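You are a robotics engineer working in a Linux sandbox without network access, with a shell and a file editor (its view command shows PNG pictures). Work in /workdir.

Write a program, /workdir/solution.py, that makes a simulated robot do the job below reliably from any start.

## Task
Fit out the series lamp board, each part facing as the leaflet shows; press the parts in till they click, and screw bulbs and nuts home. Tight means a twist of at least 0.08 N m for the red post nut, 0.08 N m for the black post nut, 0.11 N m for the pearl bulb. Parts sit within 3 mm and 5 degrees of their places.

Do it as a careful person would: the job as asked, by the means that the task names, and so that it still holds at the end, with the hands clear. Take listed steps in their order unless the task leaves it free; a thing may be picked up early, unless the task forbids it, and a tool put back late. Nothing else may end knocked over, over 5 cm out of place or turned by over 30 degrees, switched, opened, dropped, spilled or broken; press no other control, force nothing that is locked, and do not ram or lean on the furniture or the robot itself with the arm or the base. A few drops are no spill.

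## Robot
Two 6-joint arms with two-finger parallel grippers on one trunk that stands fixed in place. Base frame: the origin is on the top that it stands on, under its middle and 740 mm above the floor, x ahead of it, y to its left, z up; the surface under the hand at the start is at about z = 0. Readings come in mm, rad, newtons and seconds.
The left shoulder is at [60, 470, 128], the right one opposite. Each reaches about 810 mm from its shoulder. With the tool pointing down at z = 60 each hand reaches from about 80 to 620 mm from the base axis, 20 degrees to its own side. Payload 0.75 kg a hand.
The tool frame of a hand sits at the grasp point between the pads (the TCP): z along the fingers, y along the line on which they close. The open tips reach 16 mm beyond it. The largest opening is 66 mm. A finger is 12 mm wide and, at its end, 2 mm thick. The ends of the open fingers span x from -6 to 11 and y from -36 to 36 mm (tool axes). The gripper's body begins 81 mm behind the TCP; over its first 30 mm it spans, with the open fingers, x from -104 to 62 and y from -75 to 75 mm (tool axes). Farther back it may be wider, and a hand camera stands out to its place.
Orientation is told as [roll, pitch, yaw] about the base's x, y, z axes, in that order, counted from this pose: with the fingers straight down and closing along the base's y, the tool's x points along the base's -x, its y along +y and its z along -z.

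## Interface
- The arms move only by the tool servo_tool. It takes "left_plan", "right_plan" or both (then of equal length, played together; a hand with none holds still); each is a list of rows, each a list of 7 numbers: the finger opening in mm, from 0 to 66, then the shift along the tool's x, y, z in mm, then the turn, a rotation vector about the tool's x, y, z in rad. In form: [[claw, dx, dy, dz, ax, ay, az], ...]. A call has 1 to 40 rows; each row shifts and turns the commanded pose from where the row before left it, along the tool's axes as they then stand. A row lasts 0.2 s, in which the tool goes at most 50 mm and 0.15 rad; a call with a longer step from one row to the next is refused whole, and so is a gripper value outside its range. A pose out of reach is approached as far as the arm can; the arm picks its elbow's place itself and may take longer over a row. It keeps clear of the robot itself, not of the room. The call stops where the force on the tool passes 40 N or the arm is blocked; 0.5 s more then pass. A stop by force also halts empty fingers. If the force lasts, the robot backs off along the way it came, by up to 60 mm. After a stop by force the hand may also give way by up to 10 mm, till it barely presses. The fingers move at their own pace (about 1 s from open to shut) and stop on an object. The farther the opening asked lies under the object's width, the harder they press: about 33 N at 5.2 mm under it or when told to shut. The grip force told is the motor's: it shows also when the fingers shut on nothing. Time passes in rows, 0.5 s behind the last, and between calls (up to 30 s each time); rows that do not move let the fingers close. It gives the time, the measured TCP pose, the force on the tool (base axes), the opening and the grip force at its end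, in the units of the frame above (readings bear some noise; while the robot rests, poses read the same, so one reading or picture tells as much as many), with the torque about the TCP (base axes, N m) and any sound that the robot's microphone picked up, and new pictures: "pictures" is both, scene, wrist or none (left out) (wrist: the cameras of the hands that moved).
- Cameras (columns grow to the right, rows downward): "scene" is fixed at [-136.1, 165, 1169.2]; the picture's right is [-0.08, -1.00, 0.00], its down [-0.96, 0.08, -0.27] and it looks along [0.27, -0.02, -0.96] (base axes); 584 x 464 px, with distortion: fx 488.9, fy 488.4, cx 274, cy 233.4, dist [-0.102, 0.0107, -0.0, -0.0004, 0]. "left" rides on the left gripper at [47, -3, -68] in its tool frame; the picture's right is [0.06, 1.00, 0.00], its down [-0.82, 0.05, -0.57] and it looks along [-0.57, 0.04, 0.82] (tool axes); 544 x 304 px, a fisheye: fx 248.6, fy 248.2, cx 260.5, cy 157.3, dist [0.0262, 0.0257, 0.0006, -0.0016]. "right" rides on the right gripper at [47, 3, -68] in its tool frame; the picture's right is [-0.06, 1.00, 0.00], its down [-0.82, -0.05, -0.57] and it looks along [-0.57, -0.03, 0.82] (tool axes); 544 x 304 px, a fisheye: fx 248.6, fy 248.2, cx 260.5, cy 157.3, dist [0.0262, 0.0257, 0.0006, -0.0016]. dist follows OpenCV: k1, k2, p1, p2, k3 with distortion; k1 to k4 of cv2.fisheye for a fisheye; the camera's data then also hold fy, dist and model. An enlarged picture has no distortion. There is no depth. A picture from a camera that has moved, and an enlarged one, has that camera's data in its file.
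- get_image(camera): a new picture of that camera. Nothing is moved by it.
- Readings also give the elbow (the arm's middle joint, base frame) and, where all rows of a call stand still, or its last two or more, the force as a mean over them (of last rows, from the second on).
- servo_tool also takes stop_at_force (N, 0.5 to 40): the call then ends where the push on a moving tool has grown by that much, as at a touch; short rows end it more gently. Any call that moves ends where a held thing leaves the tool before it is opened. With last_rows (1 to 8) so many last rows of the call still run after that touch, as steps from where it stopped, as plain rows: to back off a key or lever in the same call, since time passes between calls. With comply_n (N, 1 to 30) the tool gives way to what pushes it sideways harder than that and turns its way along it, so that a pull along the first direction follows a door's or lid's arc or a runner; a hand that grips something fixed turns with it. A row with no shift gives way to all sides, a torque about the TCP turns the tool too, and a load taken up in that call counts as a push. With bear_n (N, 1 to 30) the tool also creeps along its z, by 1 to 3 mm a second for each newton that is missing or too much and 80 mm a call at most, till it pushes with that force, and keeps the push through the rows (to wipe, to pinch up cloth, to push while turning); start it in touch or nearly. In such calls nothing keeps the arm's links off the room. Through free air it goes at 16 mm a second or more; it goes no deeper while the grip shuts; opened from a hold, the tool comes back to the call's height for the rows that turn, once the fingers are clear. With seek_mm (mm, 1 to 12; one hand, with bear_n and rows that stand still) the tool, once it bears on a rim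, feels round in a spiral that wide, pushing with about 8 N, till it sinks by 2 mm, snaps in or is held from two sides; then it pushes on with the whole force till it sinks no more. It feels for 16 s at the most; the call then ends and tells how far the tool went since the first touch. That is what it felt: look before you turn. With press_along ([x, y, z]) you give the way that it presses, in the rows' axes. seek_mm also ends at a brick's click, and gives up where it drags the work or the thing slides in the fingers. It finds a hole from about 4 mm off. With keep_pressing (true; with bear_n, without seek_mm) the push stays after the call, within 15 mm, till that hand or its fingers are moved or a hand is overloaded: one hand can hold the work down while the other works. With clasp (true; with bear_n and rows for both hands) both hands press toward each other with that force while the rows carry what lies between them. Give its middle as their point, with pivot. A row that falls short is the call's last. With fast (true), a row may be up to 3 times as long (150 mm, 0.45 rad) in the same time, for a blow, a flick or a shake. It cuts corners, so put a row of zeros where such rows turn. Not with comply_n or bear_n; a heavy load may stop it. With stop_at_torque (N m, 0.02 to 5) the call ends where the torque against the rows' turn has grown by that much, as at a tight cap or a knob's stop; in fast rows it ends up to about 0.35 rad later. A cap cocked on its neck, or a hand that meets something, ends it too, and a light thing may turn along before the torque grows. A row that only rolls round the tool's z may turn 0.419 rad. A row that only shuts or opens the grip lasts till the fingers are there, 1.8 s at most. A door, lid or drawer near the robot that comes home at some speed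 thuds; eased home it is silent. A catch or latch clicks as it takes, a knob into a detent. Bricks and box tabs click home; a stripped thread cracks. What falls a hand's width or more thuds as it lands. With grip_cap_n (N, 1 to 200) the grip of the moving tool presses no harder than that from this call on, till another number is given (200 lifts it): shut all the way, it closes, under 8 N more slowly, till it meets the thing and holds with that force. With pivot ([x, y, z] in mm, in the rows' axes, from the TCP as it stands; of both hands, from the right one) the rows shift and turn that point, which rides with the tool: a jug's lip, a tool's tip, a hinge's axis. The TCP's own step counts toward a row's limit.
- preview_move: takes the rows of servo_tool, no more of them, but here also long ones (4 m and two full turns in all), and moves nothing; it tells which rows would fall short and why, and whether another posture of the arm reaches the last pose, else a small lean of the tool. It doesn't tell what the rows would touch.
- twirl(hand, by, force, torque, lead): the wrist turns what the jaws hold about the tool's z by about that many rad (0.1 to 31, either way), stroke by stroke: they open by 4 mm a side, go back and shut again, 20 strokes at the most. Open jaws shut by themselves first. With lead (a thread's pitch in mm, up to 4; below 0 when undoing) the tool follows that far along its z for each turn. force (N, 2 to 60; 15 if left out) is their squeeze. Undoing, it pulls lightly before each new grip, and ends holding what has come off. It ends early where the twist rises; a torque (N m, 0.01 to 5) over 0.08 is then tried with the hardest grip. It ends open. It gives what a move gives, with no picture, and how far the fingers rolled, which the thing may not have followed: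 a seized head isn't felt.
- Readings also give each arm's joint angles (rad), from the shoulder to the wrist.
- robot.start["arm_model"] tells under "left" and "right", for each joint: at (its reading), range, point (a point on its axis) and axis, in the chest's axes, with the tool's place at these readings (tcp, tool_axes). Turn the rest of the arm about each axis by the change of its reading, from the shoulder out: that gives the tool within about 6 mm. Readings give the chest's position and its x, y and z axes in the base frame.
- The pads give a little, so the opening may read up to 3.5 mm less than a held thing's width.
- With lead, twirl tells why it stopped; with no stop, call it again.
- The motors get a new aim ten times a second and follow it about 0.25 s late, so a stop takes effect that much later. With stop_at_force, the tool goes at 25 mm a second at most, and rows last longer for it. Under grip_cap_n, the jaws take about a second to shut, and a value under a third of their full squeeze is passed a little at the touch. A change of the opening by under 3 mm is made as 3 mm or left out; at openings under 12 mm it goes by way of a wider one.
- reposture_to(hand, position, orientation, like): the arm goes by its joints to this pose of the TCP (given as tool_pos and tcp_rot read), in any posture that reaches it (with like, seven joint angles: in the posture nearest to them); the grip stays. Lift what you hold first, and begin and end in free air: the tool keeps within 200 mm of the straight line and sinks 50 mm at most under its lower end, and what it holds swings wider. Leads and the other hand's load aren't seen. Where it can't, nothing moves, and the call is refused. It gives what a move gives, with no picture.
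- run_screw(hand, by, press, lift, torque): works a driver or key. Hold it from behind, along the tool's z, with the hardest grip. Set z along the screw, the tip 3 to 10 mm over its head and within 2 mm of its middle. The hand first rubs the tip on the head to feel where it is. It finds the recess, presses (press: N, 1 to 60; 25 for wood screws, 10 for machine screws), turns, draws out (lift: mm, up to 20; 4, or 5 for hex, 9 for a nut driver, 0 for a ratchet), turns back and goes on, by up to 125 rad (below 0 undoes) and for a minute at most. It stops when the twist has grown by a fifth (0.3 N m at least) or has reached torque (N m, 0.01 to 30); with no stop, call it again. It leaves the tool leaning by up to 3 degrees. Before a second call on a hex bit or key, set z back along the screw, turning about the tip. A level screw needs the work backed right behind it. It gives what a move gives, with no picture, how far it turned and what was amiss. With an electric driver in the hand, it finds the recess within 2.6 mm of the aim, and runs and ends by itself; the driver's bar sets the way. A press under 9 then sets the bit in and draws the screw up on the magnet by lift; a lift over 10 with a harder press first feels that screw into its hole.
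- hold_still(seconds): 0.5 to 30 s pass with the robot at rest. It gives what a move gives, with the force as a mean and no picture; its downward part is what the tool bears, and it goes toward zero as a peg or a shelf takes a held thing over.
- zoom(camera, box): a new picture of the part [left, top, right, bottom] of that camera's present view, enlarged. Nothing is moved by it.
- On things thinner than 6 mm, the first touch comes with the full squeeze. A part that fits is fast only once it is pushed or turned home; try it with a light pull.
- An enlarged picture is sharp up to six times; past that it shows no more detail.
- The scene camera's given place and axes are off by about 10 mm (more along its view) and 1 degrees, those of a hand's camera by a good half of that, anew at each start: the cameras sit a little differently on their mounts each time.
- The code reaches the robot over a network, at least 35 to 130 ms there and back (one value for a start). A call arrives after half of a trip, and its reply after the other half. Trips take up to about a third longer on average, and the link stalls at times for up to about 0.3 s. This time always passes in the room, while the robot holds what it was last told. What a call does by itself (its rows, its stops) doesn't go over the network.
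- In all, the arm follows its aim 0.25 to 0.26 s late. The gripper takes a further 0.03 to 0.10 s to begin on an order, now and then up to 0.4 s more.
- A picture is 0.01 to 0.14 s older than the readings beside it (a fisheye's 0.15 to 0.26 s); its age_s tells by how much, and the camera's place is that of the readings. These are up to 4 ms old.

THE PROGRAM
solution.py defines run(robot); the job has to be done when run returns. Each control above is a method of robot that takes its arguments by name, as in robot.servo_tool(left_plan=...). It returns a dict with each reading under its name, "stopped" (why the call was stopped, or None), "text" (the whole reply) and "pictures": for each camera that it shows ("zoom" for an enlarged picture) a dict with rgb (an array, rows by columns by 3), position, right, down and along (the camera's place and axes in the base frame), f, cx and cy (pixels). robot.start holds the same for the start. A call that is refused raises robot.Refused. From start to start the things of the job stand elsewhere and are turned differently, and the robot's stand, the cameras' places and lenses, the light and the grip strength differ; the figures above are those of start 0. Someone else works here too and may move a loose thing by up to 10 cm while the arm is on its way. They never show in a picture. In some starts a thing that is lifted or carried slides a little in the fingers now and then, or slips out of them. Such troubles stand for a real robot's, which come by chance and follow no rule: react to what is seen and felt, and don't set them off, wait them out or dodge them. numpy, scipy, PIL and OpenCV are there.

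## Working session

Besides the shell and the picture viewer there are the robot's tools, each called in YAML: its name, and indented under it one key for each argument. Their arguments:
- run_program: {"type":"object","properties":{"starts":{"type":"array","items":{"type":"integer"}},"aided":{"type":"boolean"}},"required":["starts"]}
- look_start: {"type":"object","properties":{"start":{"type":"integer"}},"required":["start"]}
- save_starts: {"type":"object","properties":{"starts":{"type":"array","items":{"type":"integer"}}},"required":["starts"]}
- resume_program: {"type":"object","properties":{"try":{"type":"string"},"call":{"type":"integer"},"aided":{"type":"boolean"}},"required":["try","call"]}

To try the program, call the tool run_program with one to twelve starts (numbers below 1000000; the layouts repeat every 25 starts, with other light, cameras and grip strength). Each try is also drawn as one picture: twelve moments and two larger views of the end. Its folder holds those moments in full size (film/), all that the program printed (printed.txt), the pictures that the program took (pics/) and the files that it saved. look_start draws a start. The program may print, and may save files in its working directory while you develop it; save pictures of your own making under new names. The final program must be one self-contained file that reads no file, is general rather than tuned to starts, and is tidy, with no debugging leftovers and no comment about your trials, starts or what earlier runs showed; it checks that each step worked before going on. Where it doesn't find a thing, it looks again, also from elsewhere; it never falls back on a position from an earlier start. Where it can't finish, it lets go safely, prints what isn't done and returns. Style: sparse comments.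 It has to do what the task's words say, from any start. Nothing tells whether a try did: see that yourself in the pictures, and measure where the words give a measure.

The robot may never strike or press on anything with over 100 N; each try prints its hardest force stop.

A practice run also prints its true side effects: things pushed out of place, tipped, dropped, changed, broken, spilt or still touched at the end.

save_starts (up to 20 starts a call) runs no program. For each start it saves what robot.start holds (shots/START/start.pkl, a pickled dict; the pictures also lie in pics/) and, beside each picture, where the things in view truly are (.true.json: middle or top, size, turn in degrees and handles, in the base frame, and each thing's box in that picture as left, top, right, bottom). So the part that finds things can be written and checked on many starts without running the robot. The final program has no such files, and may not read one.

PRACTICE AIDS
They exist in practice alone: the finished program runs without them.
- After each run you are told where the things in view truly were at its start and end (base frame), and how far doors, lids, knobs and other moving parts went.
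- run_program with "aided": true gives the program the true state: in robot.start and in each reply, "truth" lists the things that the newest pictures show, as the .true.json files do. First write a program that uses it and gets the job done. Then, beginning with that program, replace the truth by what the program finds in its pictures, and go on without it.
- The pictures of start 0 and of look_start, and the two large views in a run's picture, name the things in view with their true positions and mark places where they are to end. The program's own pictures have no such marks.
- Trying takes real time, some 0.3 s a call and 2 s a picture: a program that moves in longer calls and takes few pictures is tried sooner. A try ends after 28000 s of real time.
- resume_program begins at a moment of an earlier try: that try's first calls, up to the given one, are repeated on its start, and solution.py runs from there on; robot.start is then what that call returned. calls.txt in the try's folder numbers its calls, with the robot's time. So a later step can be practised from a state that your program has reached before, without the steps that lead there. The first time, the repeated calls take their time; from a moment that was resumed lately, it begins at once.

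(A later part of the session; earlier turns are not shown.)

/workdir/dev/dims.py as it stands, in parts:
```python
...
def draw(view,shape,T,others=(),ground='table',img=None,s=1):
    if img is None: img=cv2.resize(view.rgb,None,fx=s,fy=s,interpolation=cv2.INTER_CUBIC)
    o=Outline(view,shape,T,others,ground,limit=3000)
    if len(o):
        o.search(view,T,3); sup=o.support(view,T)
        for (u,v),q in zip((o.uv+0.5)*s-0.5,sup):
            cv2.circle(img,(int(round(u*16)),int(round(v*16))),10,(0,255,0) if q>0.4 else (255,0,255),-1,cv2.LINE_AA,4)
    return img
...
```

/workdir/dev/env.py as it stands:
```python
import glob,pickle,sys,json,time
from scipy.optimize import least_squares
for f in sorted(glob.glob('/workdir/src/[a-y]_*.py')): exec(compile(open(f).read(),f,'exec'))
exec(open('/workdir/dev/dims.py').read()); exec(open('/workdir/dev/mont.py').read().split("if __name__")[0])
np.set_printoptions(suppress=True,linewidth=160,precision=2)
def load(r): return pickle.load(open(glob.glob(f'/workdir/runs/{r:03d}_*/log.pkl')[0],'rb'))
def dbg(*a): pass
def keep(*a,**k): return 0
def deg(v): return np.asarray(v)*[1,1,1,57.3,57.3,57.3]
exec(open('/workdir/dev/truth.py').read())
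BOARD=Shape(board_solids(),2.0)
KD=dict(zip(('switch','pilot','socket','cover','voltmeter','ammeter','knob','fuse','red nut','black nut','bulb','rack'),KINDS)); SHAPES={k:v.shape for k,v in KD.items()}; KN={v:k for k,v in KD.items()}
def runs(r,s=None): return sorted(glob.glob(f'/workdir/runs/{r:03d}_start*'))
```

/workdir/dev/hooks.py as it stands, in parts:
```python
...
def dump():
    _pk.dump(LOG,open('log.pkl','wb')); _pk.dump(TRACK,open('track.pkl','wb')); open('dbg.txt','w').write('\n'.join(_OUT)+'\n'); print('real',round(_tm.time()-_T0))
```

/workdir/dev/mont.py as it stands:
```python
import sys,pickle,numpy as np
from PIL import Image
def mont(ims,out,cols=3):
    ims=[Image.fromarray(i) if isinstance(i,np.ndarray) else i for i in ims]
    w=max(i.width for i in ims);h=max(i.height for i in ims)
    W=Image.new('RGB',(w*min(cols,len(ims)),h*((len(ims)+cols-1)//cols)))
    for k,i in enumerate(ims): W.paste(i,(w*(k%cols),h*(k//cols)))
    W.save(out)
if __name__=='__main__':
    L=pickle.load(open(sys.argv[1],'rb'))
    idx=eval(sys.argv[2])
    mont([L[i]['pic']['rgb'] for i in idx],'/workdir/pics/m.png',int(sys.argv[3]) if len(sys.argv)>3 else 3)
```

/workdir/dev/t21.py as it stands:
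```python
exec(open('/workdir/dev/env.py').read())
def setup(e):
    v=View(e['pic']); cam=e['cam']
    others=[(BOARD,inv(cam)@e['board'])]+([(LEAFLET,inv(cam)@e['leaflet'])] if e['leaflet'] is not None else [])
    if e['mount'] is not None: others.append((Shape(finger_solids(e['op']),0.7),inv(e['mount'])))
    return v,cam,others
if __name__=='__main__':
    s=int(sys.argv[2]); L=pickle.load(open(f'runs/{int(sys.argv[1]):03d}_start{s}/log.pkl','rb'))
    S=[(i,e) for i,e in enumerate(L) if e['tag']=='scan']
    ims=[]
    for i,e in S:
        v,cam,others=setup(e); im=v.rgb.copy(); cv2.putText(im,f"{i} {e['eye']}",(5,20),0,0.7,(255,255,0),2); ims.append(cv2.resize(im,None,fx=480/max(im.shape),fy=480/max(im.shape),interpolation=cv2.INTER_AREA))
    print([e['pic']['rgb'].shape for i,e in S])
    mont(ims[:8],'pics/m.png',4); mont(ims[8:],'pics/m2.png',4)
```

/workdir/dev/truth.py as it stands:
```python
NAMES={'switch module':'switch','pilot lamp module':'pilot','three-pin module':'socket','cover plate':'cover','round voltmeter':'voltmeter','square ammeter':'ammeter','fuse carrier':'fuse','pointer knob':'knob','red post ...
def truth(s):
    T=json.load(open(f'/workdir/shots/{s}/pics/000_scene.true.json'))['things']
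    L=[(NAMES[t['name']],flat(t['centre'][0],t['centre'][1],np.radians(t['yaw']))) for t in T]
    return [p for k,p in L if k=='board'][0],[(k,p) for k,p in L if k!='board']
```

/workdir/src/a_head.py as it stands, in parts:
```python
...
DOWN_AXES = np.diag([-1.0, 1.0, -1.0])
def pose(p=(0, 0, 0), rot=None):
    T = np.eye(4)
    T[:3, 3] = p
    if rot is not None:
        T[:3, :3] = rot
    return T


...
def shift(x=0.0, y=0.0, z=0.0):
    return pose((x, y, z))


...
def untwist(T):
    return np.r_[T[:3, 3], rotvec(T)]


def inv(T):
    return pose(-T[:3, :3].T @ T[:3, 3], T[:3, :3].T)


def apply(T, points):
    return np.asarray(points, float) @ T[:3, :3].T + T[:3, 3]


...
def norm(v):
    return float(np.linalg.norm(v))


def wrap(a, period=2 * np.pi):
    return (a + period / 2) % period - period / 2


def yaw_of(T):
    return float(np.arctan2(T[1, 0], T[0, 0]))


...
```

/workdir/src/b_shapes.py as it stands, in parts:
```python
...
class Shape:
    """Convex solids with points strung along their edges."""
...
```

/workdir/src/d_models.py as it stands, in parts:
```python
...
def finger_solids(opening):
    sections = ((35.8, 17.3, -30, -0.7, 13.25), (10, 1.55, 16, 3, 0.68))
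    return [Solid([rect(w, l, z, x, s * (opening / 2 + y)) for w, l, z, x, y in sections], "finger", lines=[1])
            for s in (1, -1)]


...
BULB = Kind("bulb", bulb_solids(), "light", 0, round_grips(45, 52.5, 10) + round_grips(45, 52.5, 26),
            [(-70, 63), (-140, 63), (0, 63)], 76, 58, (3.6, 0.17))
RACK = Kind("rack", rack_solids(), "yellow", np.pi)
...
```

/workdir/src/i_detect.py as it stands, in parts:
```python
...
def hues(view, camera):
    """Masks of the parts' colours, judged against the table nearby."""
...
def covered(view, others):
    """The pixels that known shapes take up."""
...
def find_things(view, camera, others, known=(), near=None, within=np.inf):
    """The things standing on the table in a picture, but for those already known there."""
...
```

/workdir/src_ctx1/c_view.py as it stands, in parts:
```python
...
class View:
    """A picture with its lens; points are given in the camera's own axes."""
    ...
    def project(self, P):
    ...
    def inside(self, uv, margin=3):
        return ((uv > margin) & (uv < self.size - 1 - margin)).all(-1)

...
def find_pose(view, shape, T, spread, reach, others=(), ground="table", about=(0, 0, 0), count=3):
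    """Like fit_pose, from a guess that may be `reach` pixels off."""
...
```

View /workdir/pics/m.png

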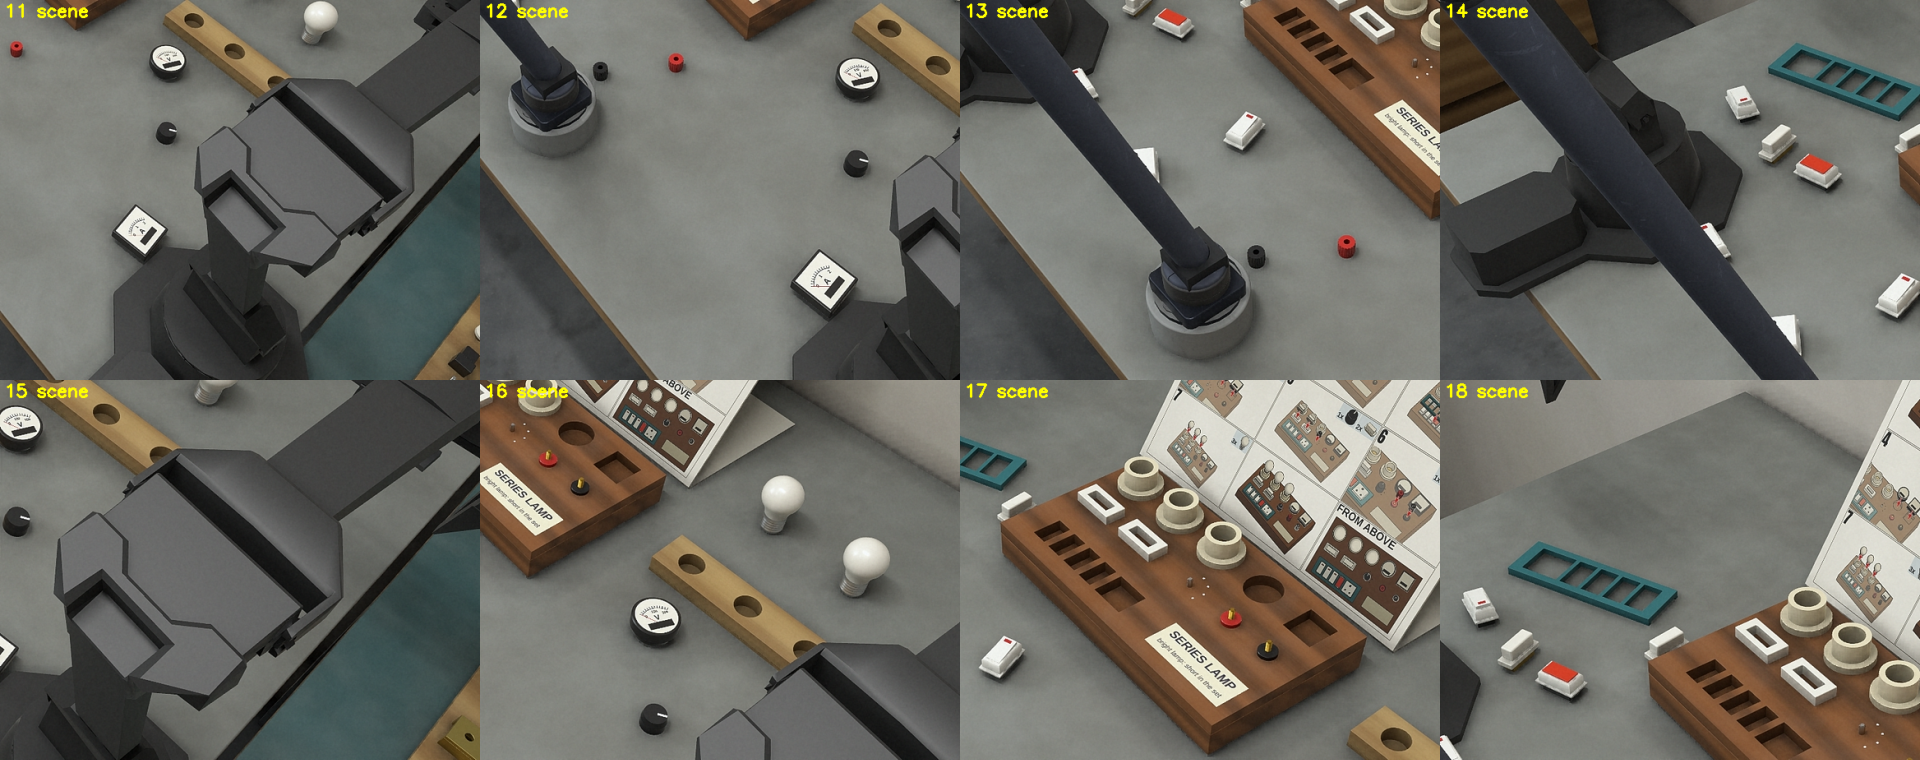

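View /workdir/pics/m2.png

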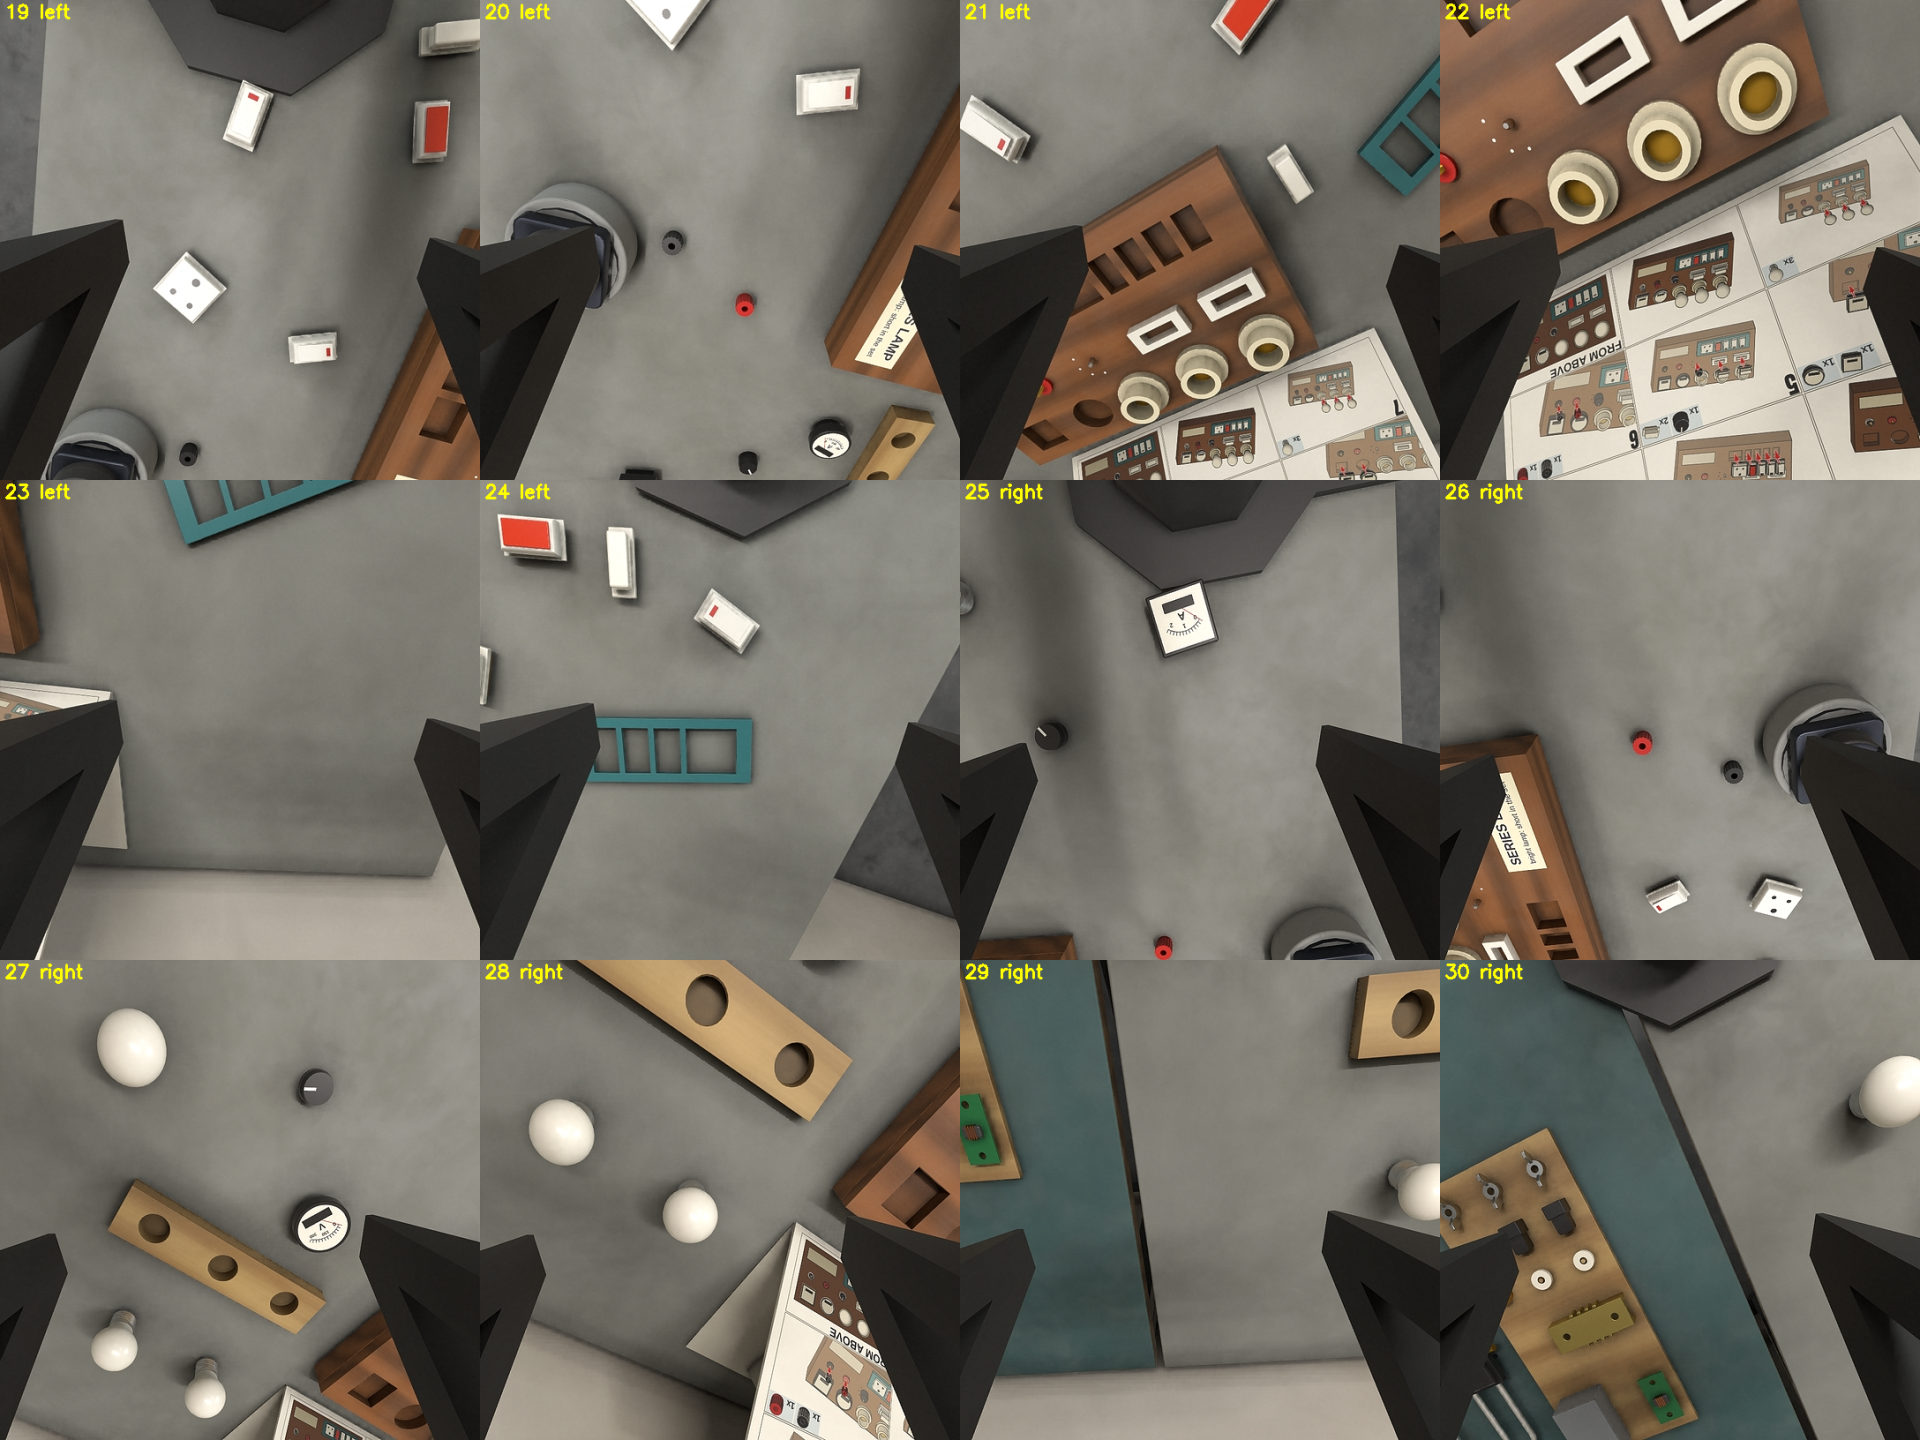

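```bash
cd /workdir && ls runs/013_start0/pics | head -50; head -c 1500 runs/013_start0/calls.txt
```

```text
000_left.json
000_left.png
000_right.json
000_right.png
000_scene.json
000_scene.png
008_scene.json
008_scene.png
009_zoom.json
009_zoom.png
012_zoom.json
012_zoom.png
013_left.json
013_left.png
016_left.json
016_left.png
018_left.json
018_left.png
021_left.json
021_left.png
023_left.json
023_left.png
028_zoom.json
028_zoom.png
029_right.json
029_right.png
032_right.json
032_right.png
034_right.json
034_right.png
037_right.json
037_right.png
040_right.json
040_right.png
043_zoom.json
043_zoom.png
044_zoom.json
044_zoom.png
045_zoom.json
045_zoom.png
046_zoom.json
046_zoom.png
047_zoom.json
047_zoom.png
049_zoom.json
049_zoom.png
050_zoom.json
050_zoom.png
051_zoom.json
051_zoom.png
1 0.8 s reposture_to
2 1.6 s reposture_to
3 5.2 s servo_tool
4 13.8 s servo_tool
5 14.8 s servo_tool
6 14.9 s get_image
7 15.4 s zoom
8 22.1 s servo_tool
9 22.1 s zoom
10 22.3 s get_image
11 27.8 s servo_tool
12 27.9 s get_image
13 31.8 s servo_tool
14 31.9 s get_image
15 36.8 s servo_tool
16 36.9 s get_image
17 41.4 s servo_tool
18 41.5 s get_image
19 47.7 s servo_tool
20 53.7 s servo_tool
21 53.8 s zoom
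22 53.9 s get_image
23 59.7 s servo_tool
24 59.8 s get_image
25 63.2 s servo_tool
26 63.3 s get_image
27 68.1 s servo_tool
28 68.3 s get_image
29 74.6 s servo_tool
30 74.7 s get_image
31 81.1 s servo_tool
32 81.2 s zoom
33 82.7 s zoom
34 83.2 s zoom
35 86.0 s zoom
36 86.6 s zoom
37 87.5 s zoom
38 87.7 s zoom
39 88.0 s zoom
40 93.7 s servo_tool
41 93.7 s zoom
42 96.2 s servo_tool
43 96.3 s zoom
44 100.7 s servo_tool
45 100.8 s zoom
46 106.9 s servo_tool
47 107.0 s zoom
48 111.5 s servo_tool
49 111.5 s zoom
50 116.0 s servo_tool
51 116.1 s zoom
52 118.9 s servo_tool
53 124.0 s servo_tool
54 124.0 s zoom
55 127.3 s servo_tool
56 127.4 s zoom
57 133.6 s servo_tool
58 133.7 s zoom
59 138.3 s servo_tool
60 138.4 s zoom
61 142.5 s servo_tool
62 142.6 s zoom
63 147.1 s servo_tool
64 147.2 s zoom
65 149.2 s servo_tool
```

```bash
cd /workdir && python3 - <<'E'
exec(open('dev/env.py').read())
fs=['runs/013_start0/pics/012_zoom.png','runs/013_start0/pics/028_zoom.png','runs/013_start0/pics/029_right.png','runs/013_start17/pics/000_right.png','runs/013_start0/pics/000_right.png','runs/013_start0/pics/000_left.png']
mont([Image.open(f).convert('RGB') for f in fs],'pics/m.png',3)
E
```

```text
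(no output)
```

View /workdir/pics/m.png

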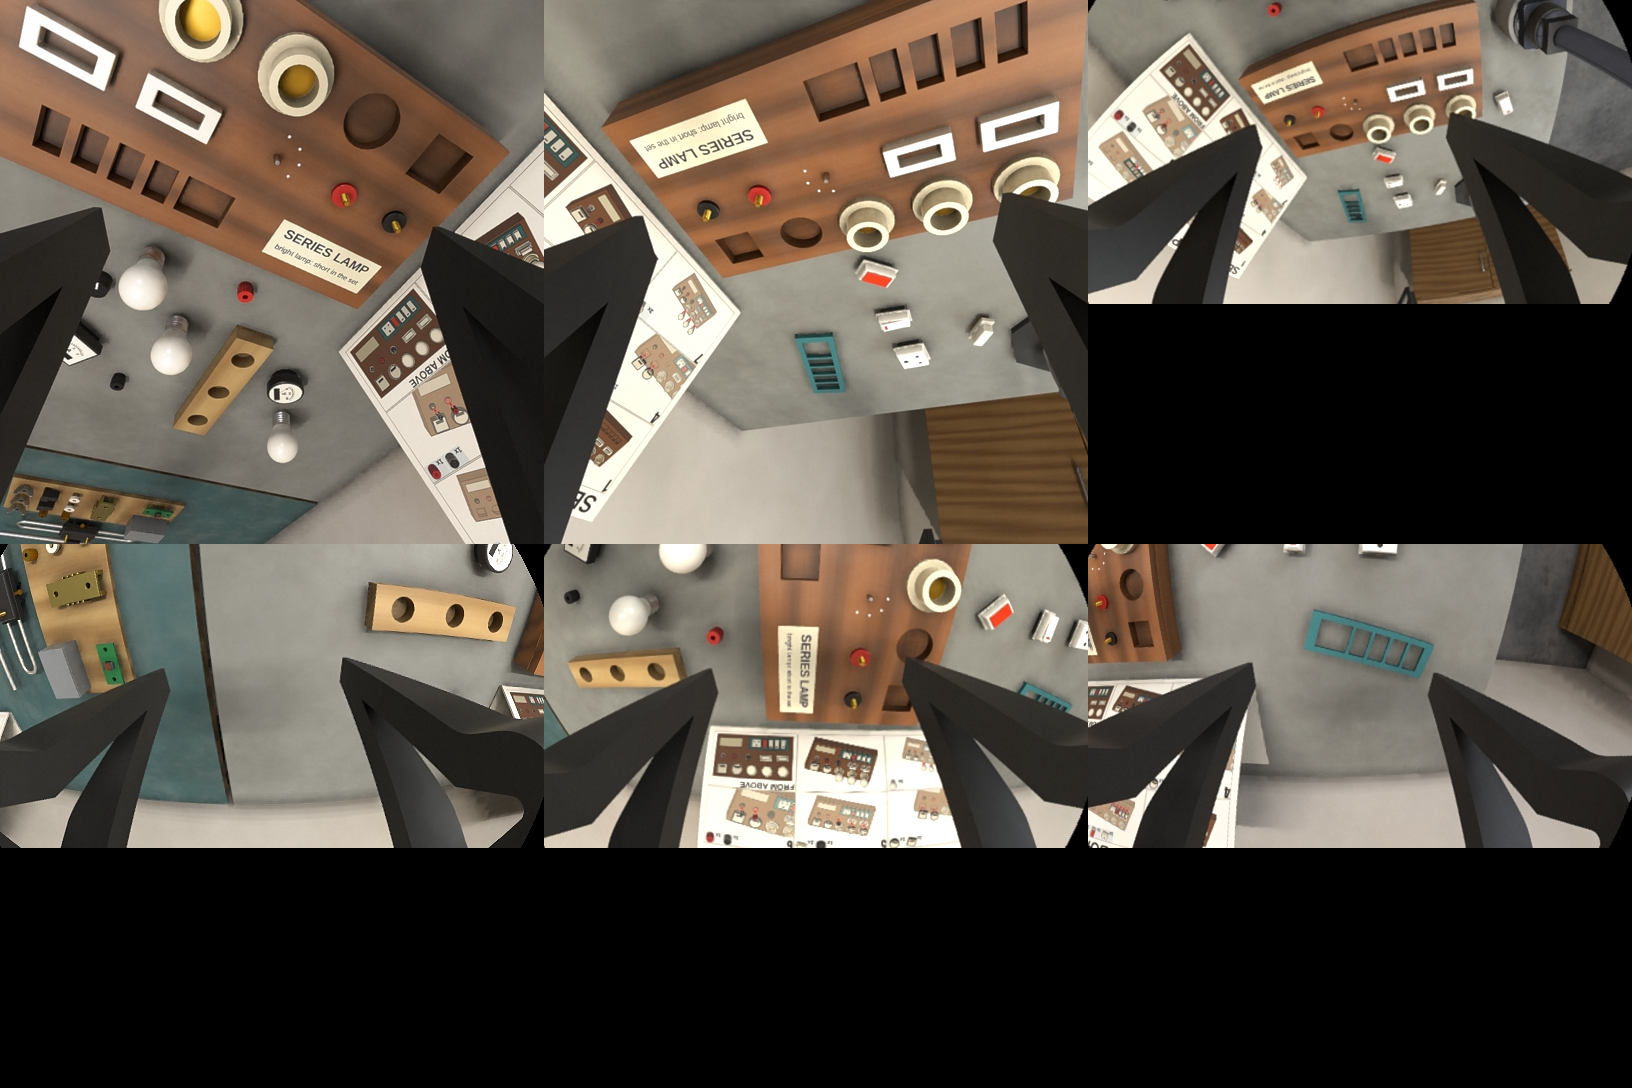

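```bash
cd /workdir && cat runs/013_start0/pics/028_zoom.json; echo; cat >> dev/env.py <<'E'
def loadpic(f):
    d=json.load(open(f[:-4]+'.json')); d['rgb']=np.array(Image.open(f).convert('RGB')); return d
E
cat > dev/t22.py <<'E'
exec(open('/workdir/dev/env.py').read())
def fingers(v,T,op):
    sh=Shape(finger_solids(op),0.7)
    out=[]
    for z in (0,-7,7):
        out.append(find_pose(v,sh,T@shift(z=z),np.array([4]*3+[0.005]*3),0.11*v.f[0],about=(3,0,16)))
    return out
L=pickle.load(open('runs/013_start0/log.pkl','rb'))
for s in range(20):
    d=pickle.load(open(f'shots/{s}/start.pkl','rb'))
    o=''
    for side in ('left','right'):
        v=View(d['pictures'][side]); rot=Rotation.from_euler('xyz',d[side+'_tcp_rot']).as_matrix()@DOWN_AXES; T=inv(v.told)@pose(d[side+'_tool_pos'],rot)
        F=fingers(v,T,d[side+'_opening']); b=max(F,key=lambda f:f.score)
        o+=' '.join(f'{f.score:.2f}' for f in F)+f' {untwist(inv(T)@b.T)[:3]}   '
    print(s,o)
v=View(loadpic('runs/013_start0/pics/028_zoom.png')); print(v.f)
d=pickle.load(open(f'shots/0/start.pkl','rb')); side='right'; v0=View(d['pictures'][side]); rot=Rotation.from_euler('xyz',d[side+'_tcp_rot']).as_matrix()@DOWN_AXES; T=inv(v0.told)@pose(d[side+'_tool_pos'],rot)
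print(v.told, View(loadpic('runs/013_start0/pics/029_right.png')).told)
for f in fingers(v,T,66): print(f.score,deg(untwist(inv(T)@f.T)))
E
python3 dev/t22.py
```

```text
{"position": [192.4, -165.5, 377.6], "right": [-0.8918, 0.4522, 0.0149], "down": [0.3006, 0.5679, 0.7662], "along": [0.338, 0.6877, -0.6424], "f": 435.6, "cx": 269.4, "cy": 276.3, "age_s": 0.216}
0 0.90 0.90 0.90 [ 0.43 -2.49 -8.31]   0.84 0.84 0.59 [  5.32   2.34 -12.9 ]   
1 0.85 0.86 0.58 [ 4.78  2.38 -5.91]   0.84 0.65 0.84 [-3.08 -0.6   3.03]   
2 0.88 0.88 0.88 [ 1.5  -1.99 -8.47]   0.87 0.64 0.87 [-2.35  1.34  5.14]   
3 0.91 0.91 0.91 [ 1.67 -3.27 -2.67]   0.80 0.80 0.80 [ 2.47  2.17 -5.71]   
4 0.81 0.81 0.81 [-3.43  3.51 -0.6 ]   0.87 0.63 0.87 [-5.15 -5.72  3.18]   
5 0.88 0.88 0.70 [ 4.41  0.8  -2.1 ]   0.80 0.80 0.80 [-1.33 -9.93 -2.59]   
6 0.91 0.69 0.91 [-5.07  2.55 -0.04]   0.87 0.87 0.87 [-5.7  -1.8   0.32]   
7 0.87 0.87 0.87 [-0.53  0.85 -2.15]   0.87 0.87 0.87 [ 3.1   1.91 -0.57]   
8 0.68 0.68 0.89 [-3.67 -6.33 12.35]   0.57 0.82 0.43 [  8.17   0.24 -10.72]   
9 0.88 0.88 0.88 [-5.46 -1.39 -1.64]   0.72 0.72 0.88 [-0.47  1.78  9.63]   
10 0.81 0.81 0.81 [-2.77  0.01 -2.15]   0.83 0.83 0.83 [ 2.14  4.13 -1.56]   
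11 0.82 0.87 0.57 [ 3.56  0.2  -6.27]   0.84 0.84 0.60 [ 2.42 -1.56 -6.03]   
12 0.90 0.65 0.90 [-3.49 -3.97  4.2 ]   0.86 0.86 0.86 [-1.26  4.19 -0.84]   
13 0.87 0.87 0.87 [ 4.48  1.11 -0.3 ]   0.83 0.82 0.82 [-2.2   2.31 -2.19]   
14 0.81 0.81 0.81 [1.   2.71 2.59]   0.85 0.85 0.85 [ 0.65 -1.08  0.74]   
15 0.60 0.82 0.57 [ 5.09 -3.13 -7.08]   0.82 0.60 0.82 [-1.68 -1.36  6.15]   
16 0.88 0.88 0.65 [  1.67   4.23 -10.67]   0.64 0.81 0.59 [  8.52   1.03 -11.47]   
17 0.89 0.89 0.89 [ 6.98  1.77 -4.52]   0.87 0.87 0.87 [ 2.03 -3.53 -5.96]   
18 0.66 0.47 0.85 [-6.83  3.6   9.75]   0.83 0.65 0.83 [-5.01  2.03  5.34]   
19 0.68 0.68 0.84 [-4.69  1.75  8.28]   0.66 0.89 0.44 [  8.18   3.92 -16.17]   
[435.6 435.6]
[[  -0.89    0.3     0.34  192.4 ]
 [   0.45    0.57    0.69 -165.5 ]
 [   0.01    0.77   -0.64  377.6 ]
 [   0.      0.      0.      1.  ]] [[  -0.89    0.3     0.34  192.4 ]
 [   0.45    0.57    0.69 -165.5 ]
 [   0.01    0.77   -0.64  377.6 ]
 [   0.      0.      0.      1.  ]]
0.42215289866385036 [ 7.34  2.49 -0.67  0.39  0.12  0.12]
0.5074426076225279 [ 2.83 -0.37 -6.08  0.49 -0.19 -1.48]
0.38993984840579266 [8.46 2.41 5.38 0.26 0.18 0.01]
```

```bash
cd /workdir && cat > dev/t23.py <<'E'
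exec(open('/workdir/dev/t21.py').read().split("if __name__")[0])
r=int(sys.argv[1])
for s in map(int,sys.argv[2:]):
    L=pickle.load(open(f'runs/{r:03d}_start{s}/log.pkl','rb')); B,TL=truth(s); ims=[]
    for i,e in enumerate(L):
        if e['tag']!='scan': continue
        v,cam,others=setup(e); t0=time.time(); F=find_things(v,cam,others); dt=time.time()-t0
        W=e['board']@inv(B); TT=[(k,W@P) for k,P in TL]; o=[]; im=v.rgb.copy()
        for t in F:
            m=[(k,P) for k,P in TT if norm((P-t.T)[:2,3])<20 and KD[k] is t.kind]
            if m:
                k,P=m[0]; TT=[x for x in TT if x[1] is not P]; ey=np.degrees(wrap(yaw_of(t.T)-yaw_of(P),t.kind.period)) if t.kind.period else 0
                o.append(f"{k} {t.quality:.2f}"+(f" !{(t.T-P)[:3,3].round()} {ey:.0f}" if norm((t.T-P)[:3,3])>8 or abs(ey)>8 else ''))
            else: o.append(f"{'??' if t.kind in (BULB,RACK) else 'FALSE '}{KN[t.kind]} {t.quality:.2f} {t.T[:3,3].round()}")
            draw(v,t.kind.shape,inv(cam)@t.T,img=im)
        cov=covered(v,others)
        for k,P in TT:
            uv=v.project(apply(inv(cam)@P,KD[k].corners))
            if v.inside(uv).all() and not cov[int(uv[:,1].mean()),int(uv[:,0].mean())]: o.append('MISS '+k); cv2.circle(im,tuple(uv.mean(0).astype(int)),25,(0,255,255),1)
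        print(s,i,e['eye'][0],f'{dt:.1f}s',', '.join(o)); cv2.putText(im,f"{i}",(5,20),0,0.7,(255,255,0),2); ims.append(im)
    pickle.dump(ims,open(f'/tmp/ims{s}.pkl','wb'))
E
python3 dev/t23.py 13 0 17
```

```text
0 11 s 2.4s bulb 0.78 ![ 6. -4. -8.] 0, FALSE switch 0.35 [ 253. -165.   -1.], ammeter 0.78, knob 0.86, black nut 0.87
0 12 s 2.3s ??bulb 0.81 [ 250. -150.  -10.], bulb 0.71, ammeter 0.79, knob 0.86, black nut 0.85
0 13 s 3.9s socket 0.66, switch 0.65, fuse 0.83, pilot 0.74, switch 0.61, switch 0.58, fuse 0.88
0 14 s 3.0s FALSE fuse 0.32 [141. 601.   3.], socket 0.62, fuse 0.83, FALSE fuse 0.58 [ 16. 291.  -0.], fuse 0.89, switch 0.80, pilot 0.75, MISS switch
0 15 s 1.3s ??rack 0.44 [ 399. -314.   10.], bulb 0.77 ![  9.  -6. -10.] 0, bulb 0.78 ![ 5. -4. -8.] 0, voltmeter 0.76, black nut 0.87
0 16 s 2.1s ??rack 0.47 [ 398. -314.   10.], bulb 0.77 ![ 9. -6. -9.] 0, ??bulb 0.84 [ 250. -150.  -10.], bulb 0.78 ![ 5. -5. -9.] 0, FALSE switch 0.76 [ 211. -316.   -1.], voltmeter 0.74, black nut 0.86, red nut 0.24
0 17 s 1.8s FALSE cover 0.35 [447. 383.   2.], socket 0.69, switch 0.60, pilot 0.74
0 18 s 1.7s cover 0.67, socket 0.69, switch 0.72
0 19 l 2.3s fuse 0.72, FALSE fuse 0.70 [ 42. 140.   1.], fuse 0.86, FALSE fuse 0.68 [ 21. 289.   3.], switch 0.51 ![-9. 11.  0.] 91, MISS switch, MISS switch
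0 20 l 1.6s ??bulb 0.71 [ 250. -157.   -6.], bulb 0.48, FALSE fuse 0.72 [ 42. 139.   3.], FALSE knob 0.80 [ 407. -254.   10.], MISS switch, MISS knob, MISS red nut
0 21 l 2.5s FALSE cover 0.34 [447. 384.   2.], socket 0.84, pilot 0.73, switch 0.76
0 22 l 0.1s 
0 23 l 0.3s cover 0.43
0 24 l 0.7s socket 0.81
0 25 r 2.3s ??bulb 0.72 [ 249. -140.   -0.], ammeter 0.71, knob 0.79 ![ 3.  7. -4.] -1, black nut 0.85 ![-3.  6. 15.] 0
0 26 r 5.9s switch 0.28, ??bulb 0.59 [ 247. -144.    1.], pilot 0.56, FALSE switch 0.46 [144. 152.  -4.], FALSE pilot 0.49 [308. 144.  -6.], FALSE switch 0.69 [225. 147.  -5.], knob 0.75, FALSE fuse 0.40 [ 25. 284.   3.]
0 27 r 4.7s ??rack 0.43 [ 396. -314.   20.], bulb 0.81, ??bulb 0.57 [ 247. -142.   -2.], ??bulb 0.33 [ 208. -310.   -1.], voltmeter 0.75, knob 0.32, red nut 0.24, black nut 0.61 ![ 1.  1. 17.] 0
0 28 r 2.6s voltmeter 0.82, red nut 0.21 ![ 2. -3. 12.] 0
0 29 r 2.3s bulb 0.78, voltmeter 0.60
0 30 r 0.2s MISS black nut
17 11 s 2.0s ??rack 0.36 [ 425. -223.   -6.], bulb 0.71 ![12.  3. -7.] 0, voltmeter 0.73, ammeter 0.78, knob 0.84, red nut 0.25, MISS bulb
17 12 s 1.7s ??rack 0.46 [ 424. -220.   -5.], voltmeter 0.79, ammeter 0.79 ![ 4.  3. -7.] 0, knob 0.85, MISS red nut, MISS black nut
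17 13 s 2.1s switch 0.77, switch 0.22, pilot 0.73, FALSE fuse 0.31 [ 77. 188.  -0.], fuse 0.66 ![-3. -8.  7.] -1, MISS socket, MISS red nut, MISS black nut
17 14 s 4.2s cover 0.73, fuse 0.74, switch 0.69, switch 0.78, fuse 0.66, switch 0.22, pilot 0.73, FALSE fuse 0.29 [ 77. 188.   0.], MISS socket
17 15 s 1.1s ??rack 0.31 [ 424. -229.   -4.], ??rack 0.72 [ 382. -653.    1.], voltmeter 0.81, knob 0.87, FALSE fuse 0.66 [ 106. -345.   -1.], MISS bulb
17 16 s 1.4s ??rack 0.34 [ 424. -221.   -5.], bulb 0.68 ![11.  2. -6.] 0, ??bulb 0.69 [ 549. -170.   -8.], voltmeter 0.81, knob 0.86 ![ 5.  2. -6.] 2
17 17 s 1.4s ??bulb 0.26 [485. 244.  -6.], fuse 0.56, switch 0.75, FALSE black nut 0.21 [ 413. -153.    1.]
17 18 s 2.7s cover 0.73, fuse 0.74, fuse 0.55, switch 0.59, pilot 0.75, FALSE fuse 0.82 [ 89. 346.  -2.]
17 19 l 2.3s socket 0.26, switch 0.78, switch 0.79, pilot 0.46, fuse 0.67, MISS black nut
17 20 l 1.7s ??rack 0.32 [ 428. -195.   -6.], FALSE fuse 0.63 [ 80. 188.   1.], voltmeter 0.77, switch 0.79, red nut 0.24, black nut 0.47 ![ 2.  2. 12.] 0, MISS knob
17 21 l 2.0s FALSE fuse 0.46 [526. -70.   2.], fuse 0.89, switch 0.72, pilot 0.70
17 22 l 0.1s 
17 23 l 0.1s 
17 24 l 1.6s cover 0.40 ![-8.  9.  9.] -179, pilot 0.64, switch 0.66, fuse 0.81
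17 25 r 0.7s FALSE fuse 0.50 [ 100. -324.  -11.], red nut 0.24, MISS ammeter, MISS knob
17 26 r 0.9s switch 0.60, socket 0.66, red nut 0.23, MISS black nut
17 27 r 2.1s ??rack 0.45 [ 408. -241.   16.], ??bulb 0.77 [ 546. -169.   -5.], bulb 0.78 ![ 9.  2. -4.] 0, bulb 0.92, voltmeter 0.76, knob 0.29
17 28 r 1.5s ??rack 0.34 [ 412. -226.   -2.], ??bulb 0.23 [521. -59.  -1.], FALSE fuse 0.28 [665. -78.   2.], ??bulb 0.88 [ 540. -171.   -2.], bulb 0.87
17 29 r 0.6s bulb 0.69
17 30 r 0.2s 
```

```bash
cd /workdir && cat > dev/t24.py <<'E'
exec(open('/workdir/dev/t21.py').read().split("if __name__")[0])
ims=[]
for a in sys.argv[1:]:
    r,s,i=map(int,a.split(':')); e=pickle.load(open(f'runs/{r:03d}_start{s}/log.pkl','rb'))[i]; v,cam,others=setup(e); M=hues(v,cam)
    im=np.full_like(v.rgb,100)
    for h,c in dict(light=(255,255,255),dark=(0,0,0),red=(255,0,0),teal=(0,160,160),yellow=(220,200,0)).items(): im[M[h]]=c
    ims+= [v.rgb,im]
mont(ims,'pics/m.png',4)
E
python3 dev/t24.py 13:17:12 13:17:26 13:0:19 13:0:20 13:17:25 13:0:26
```

```text
(no output)
```

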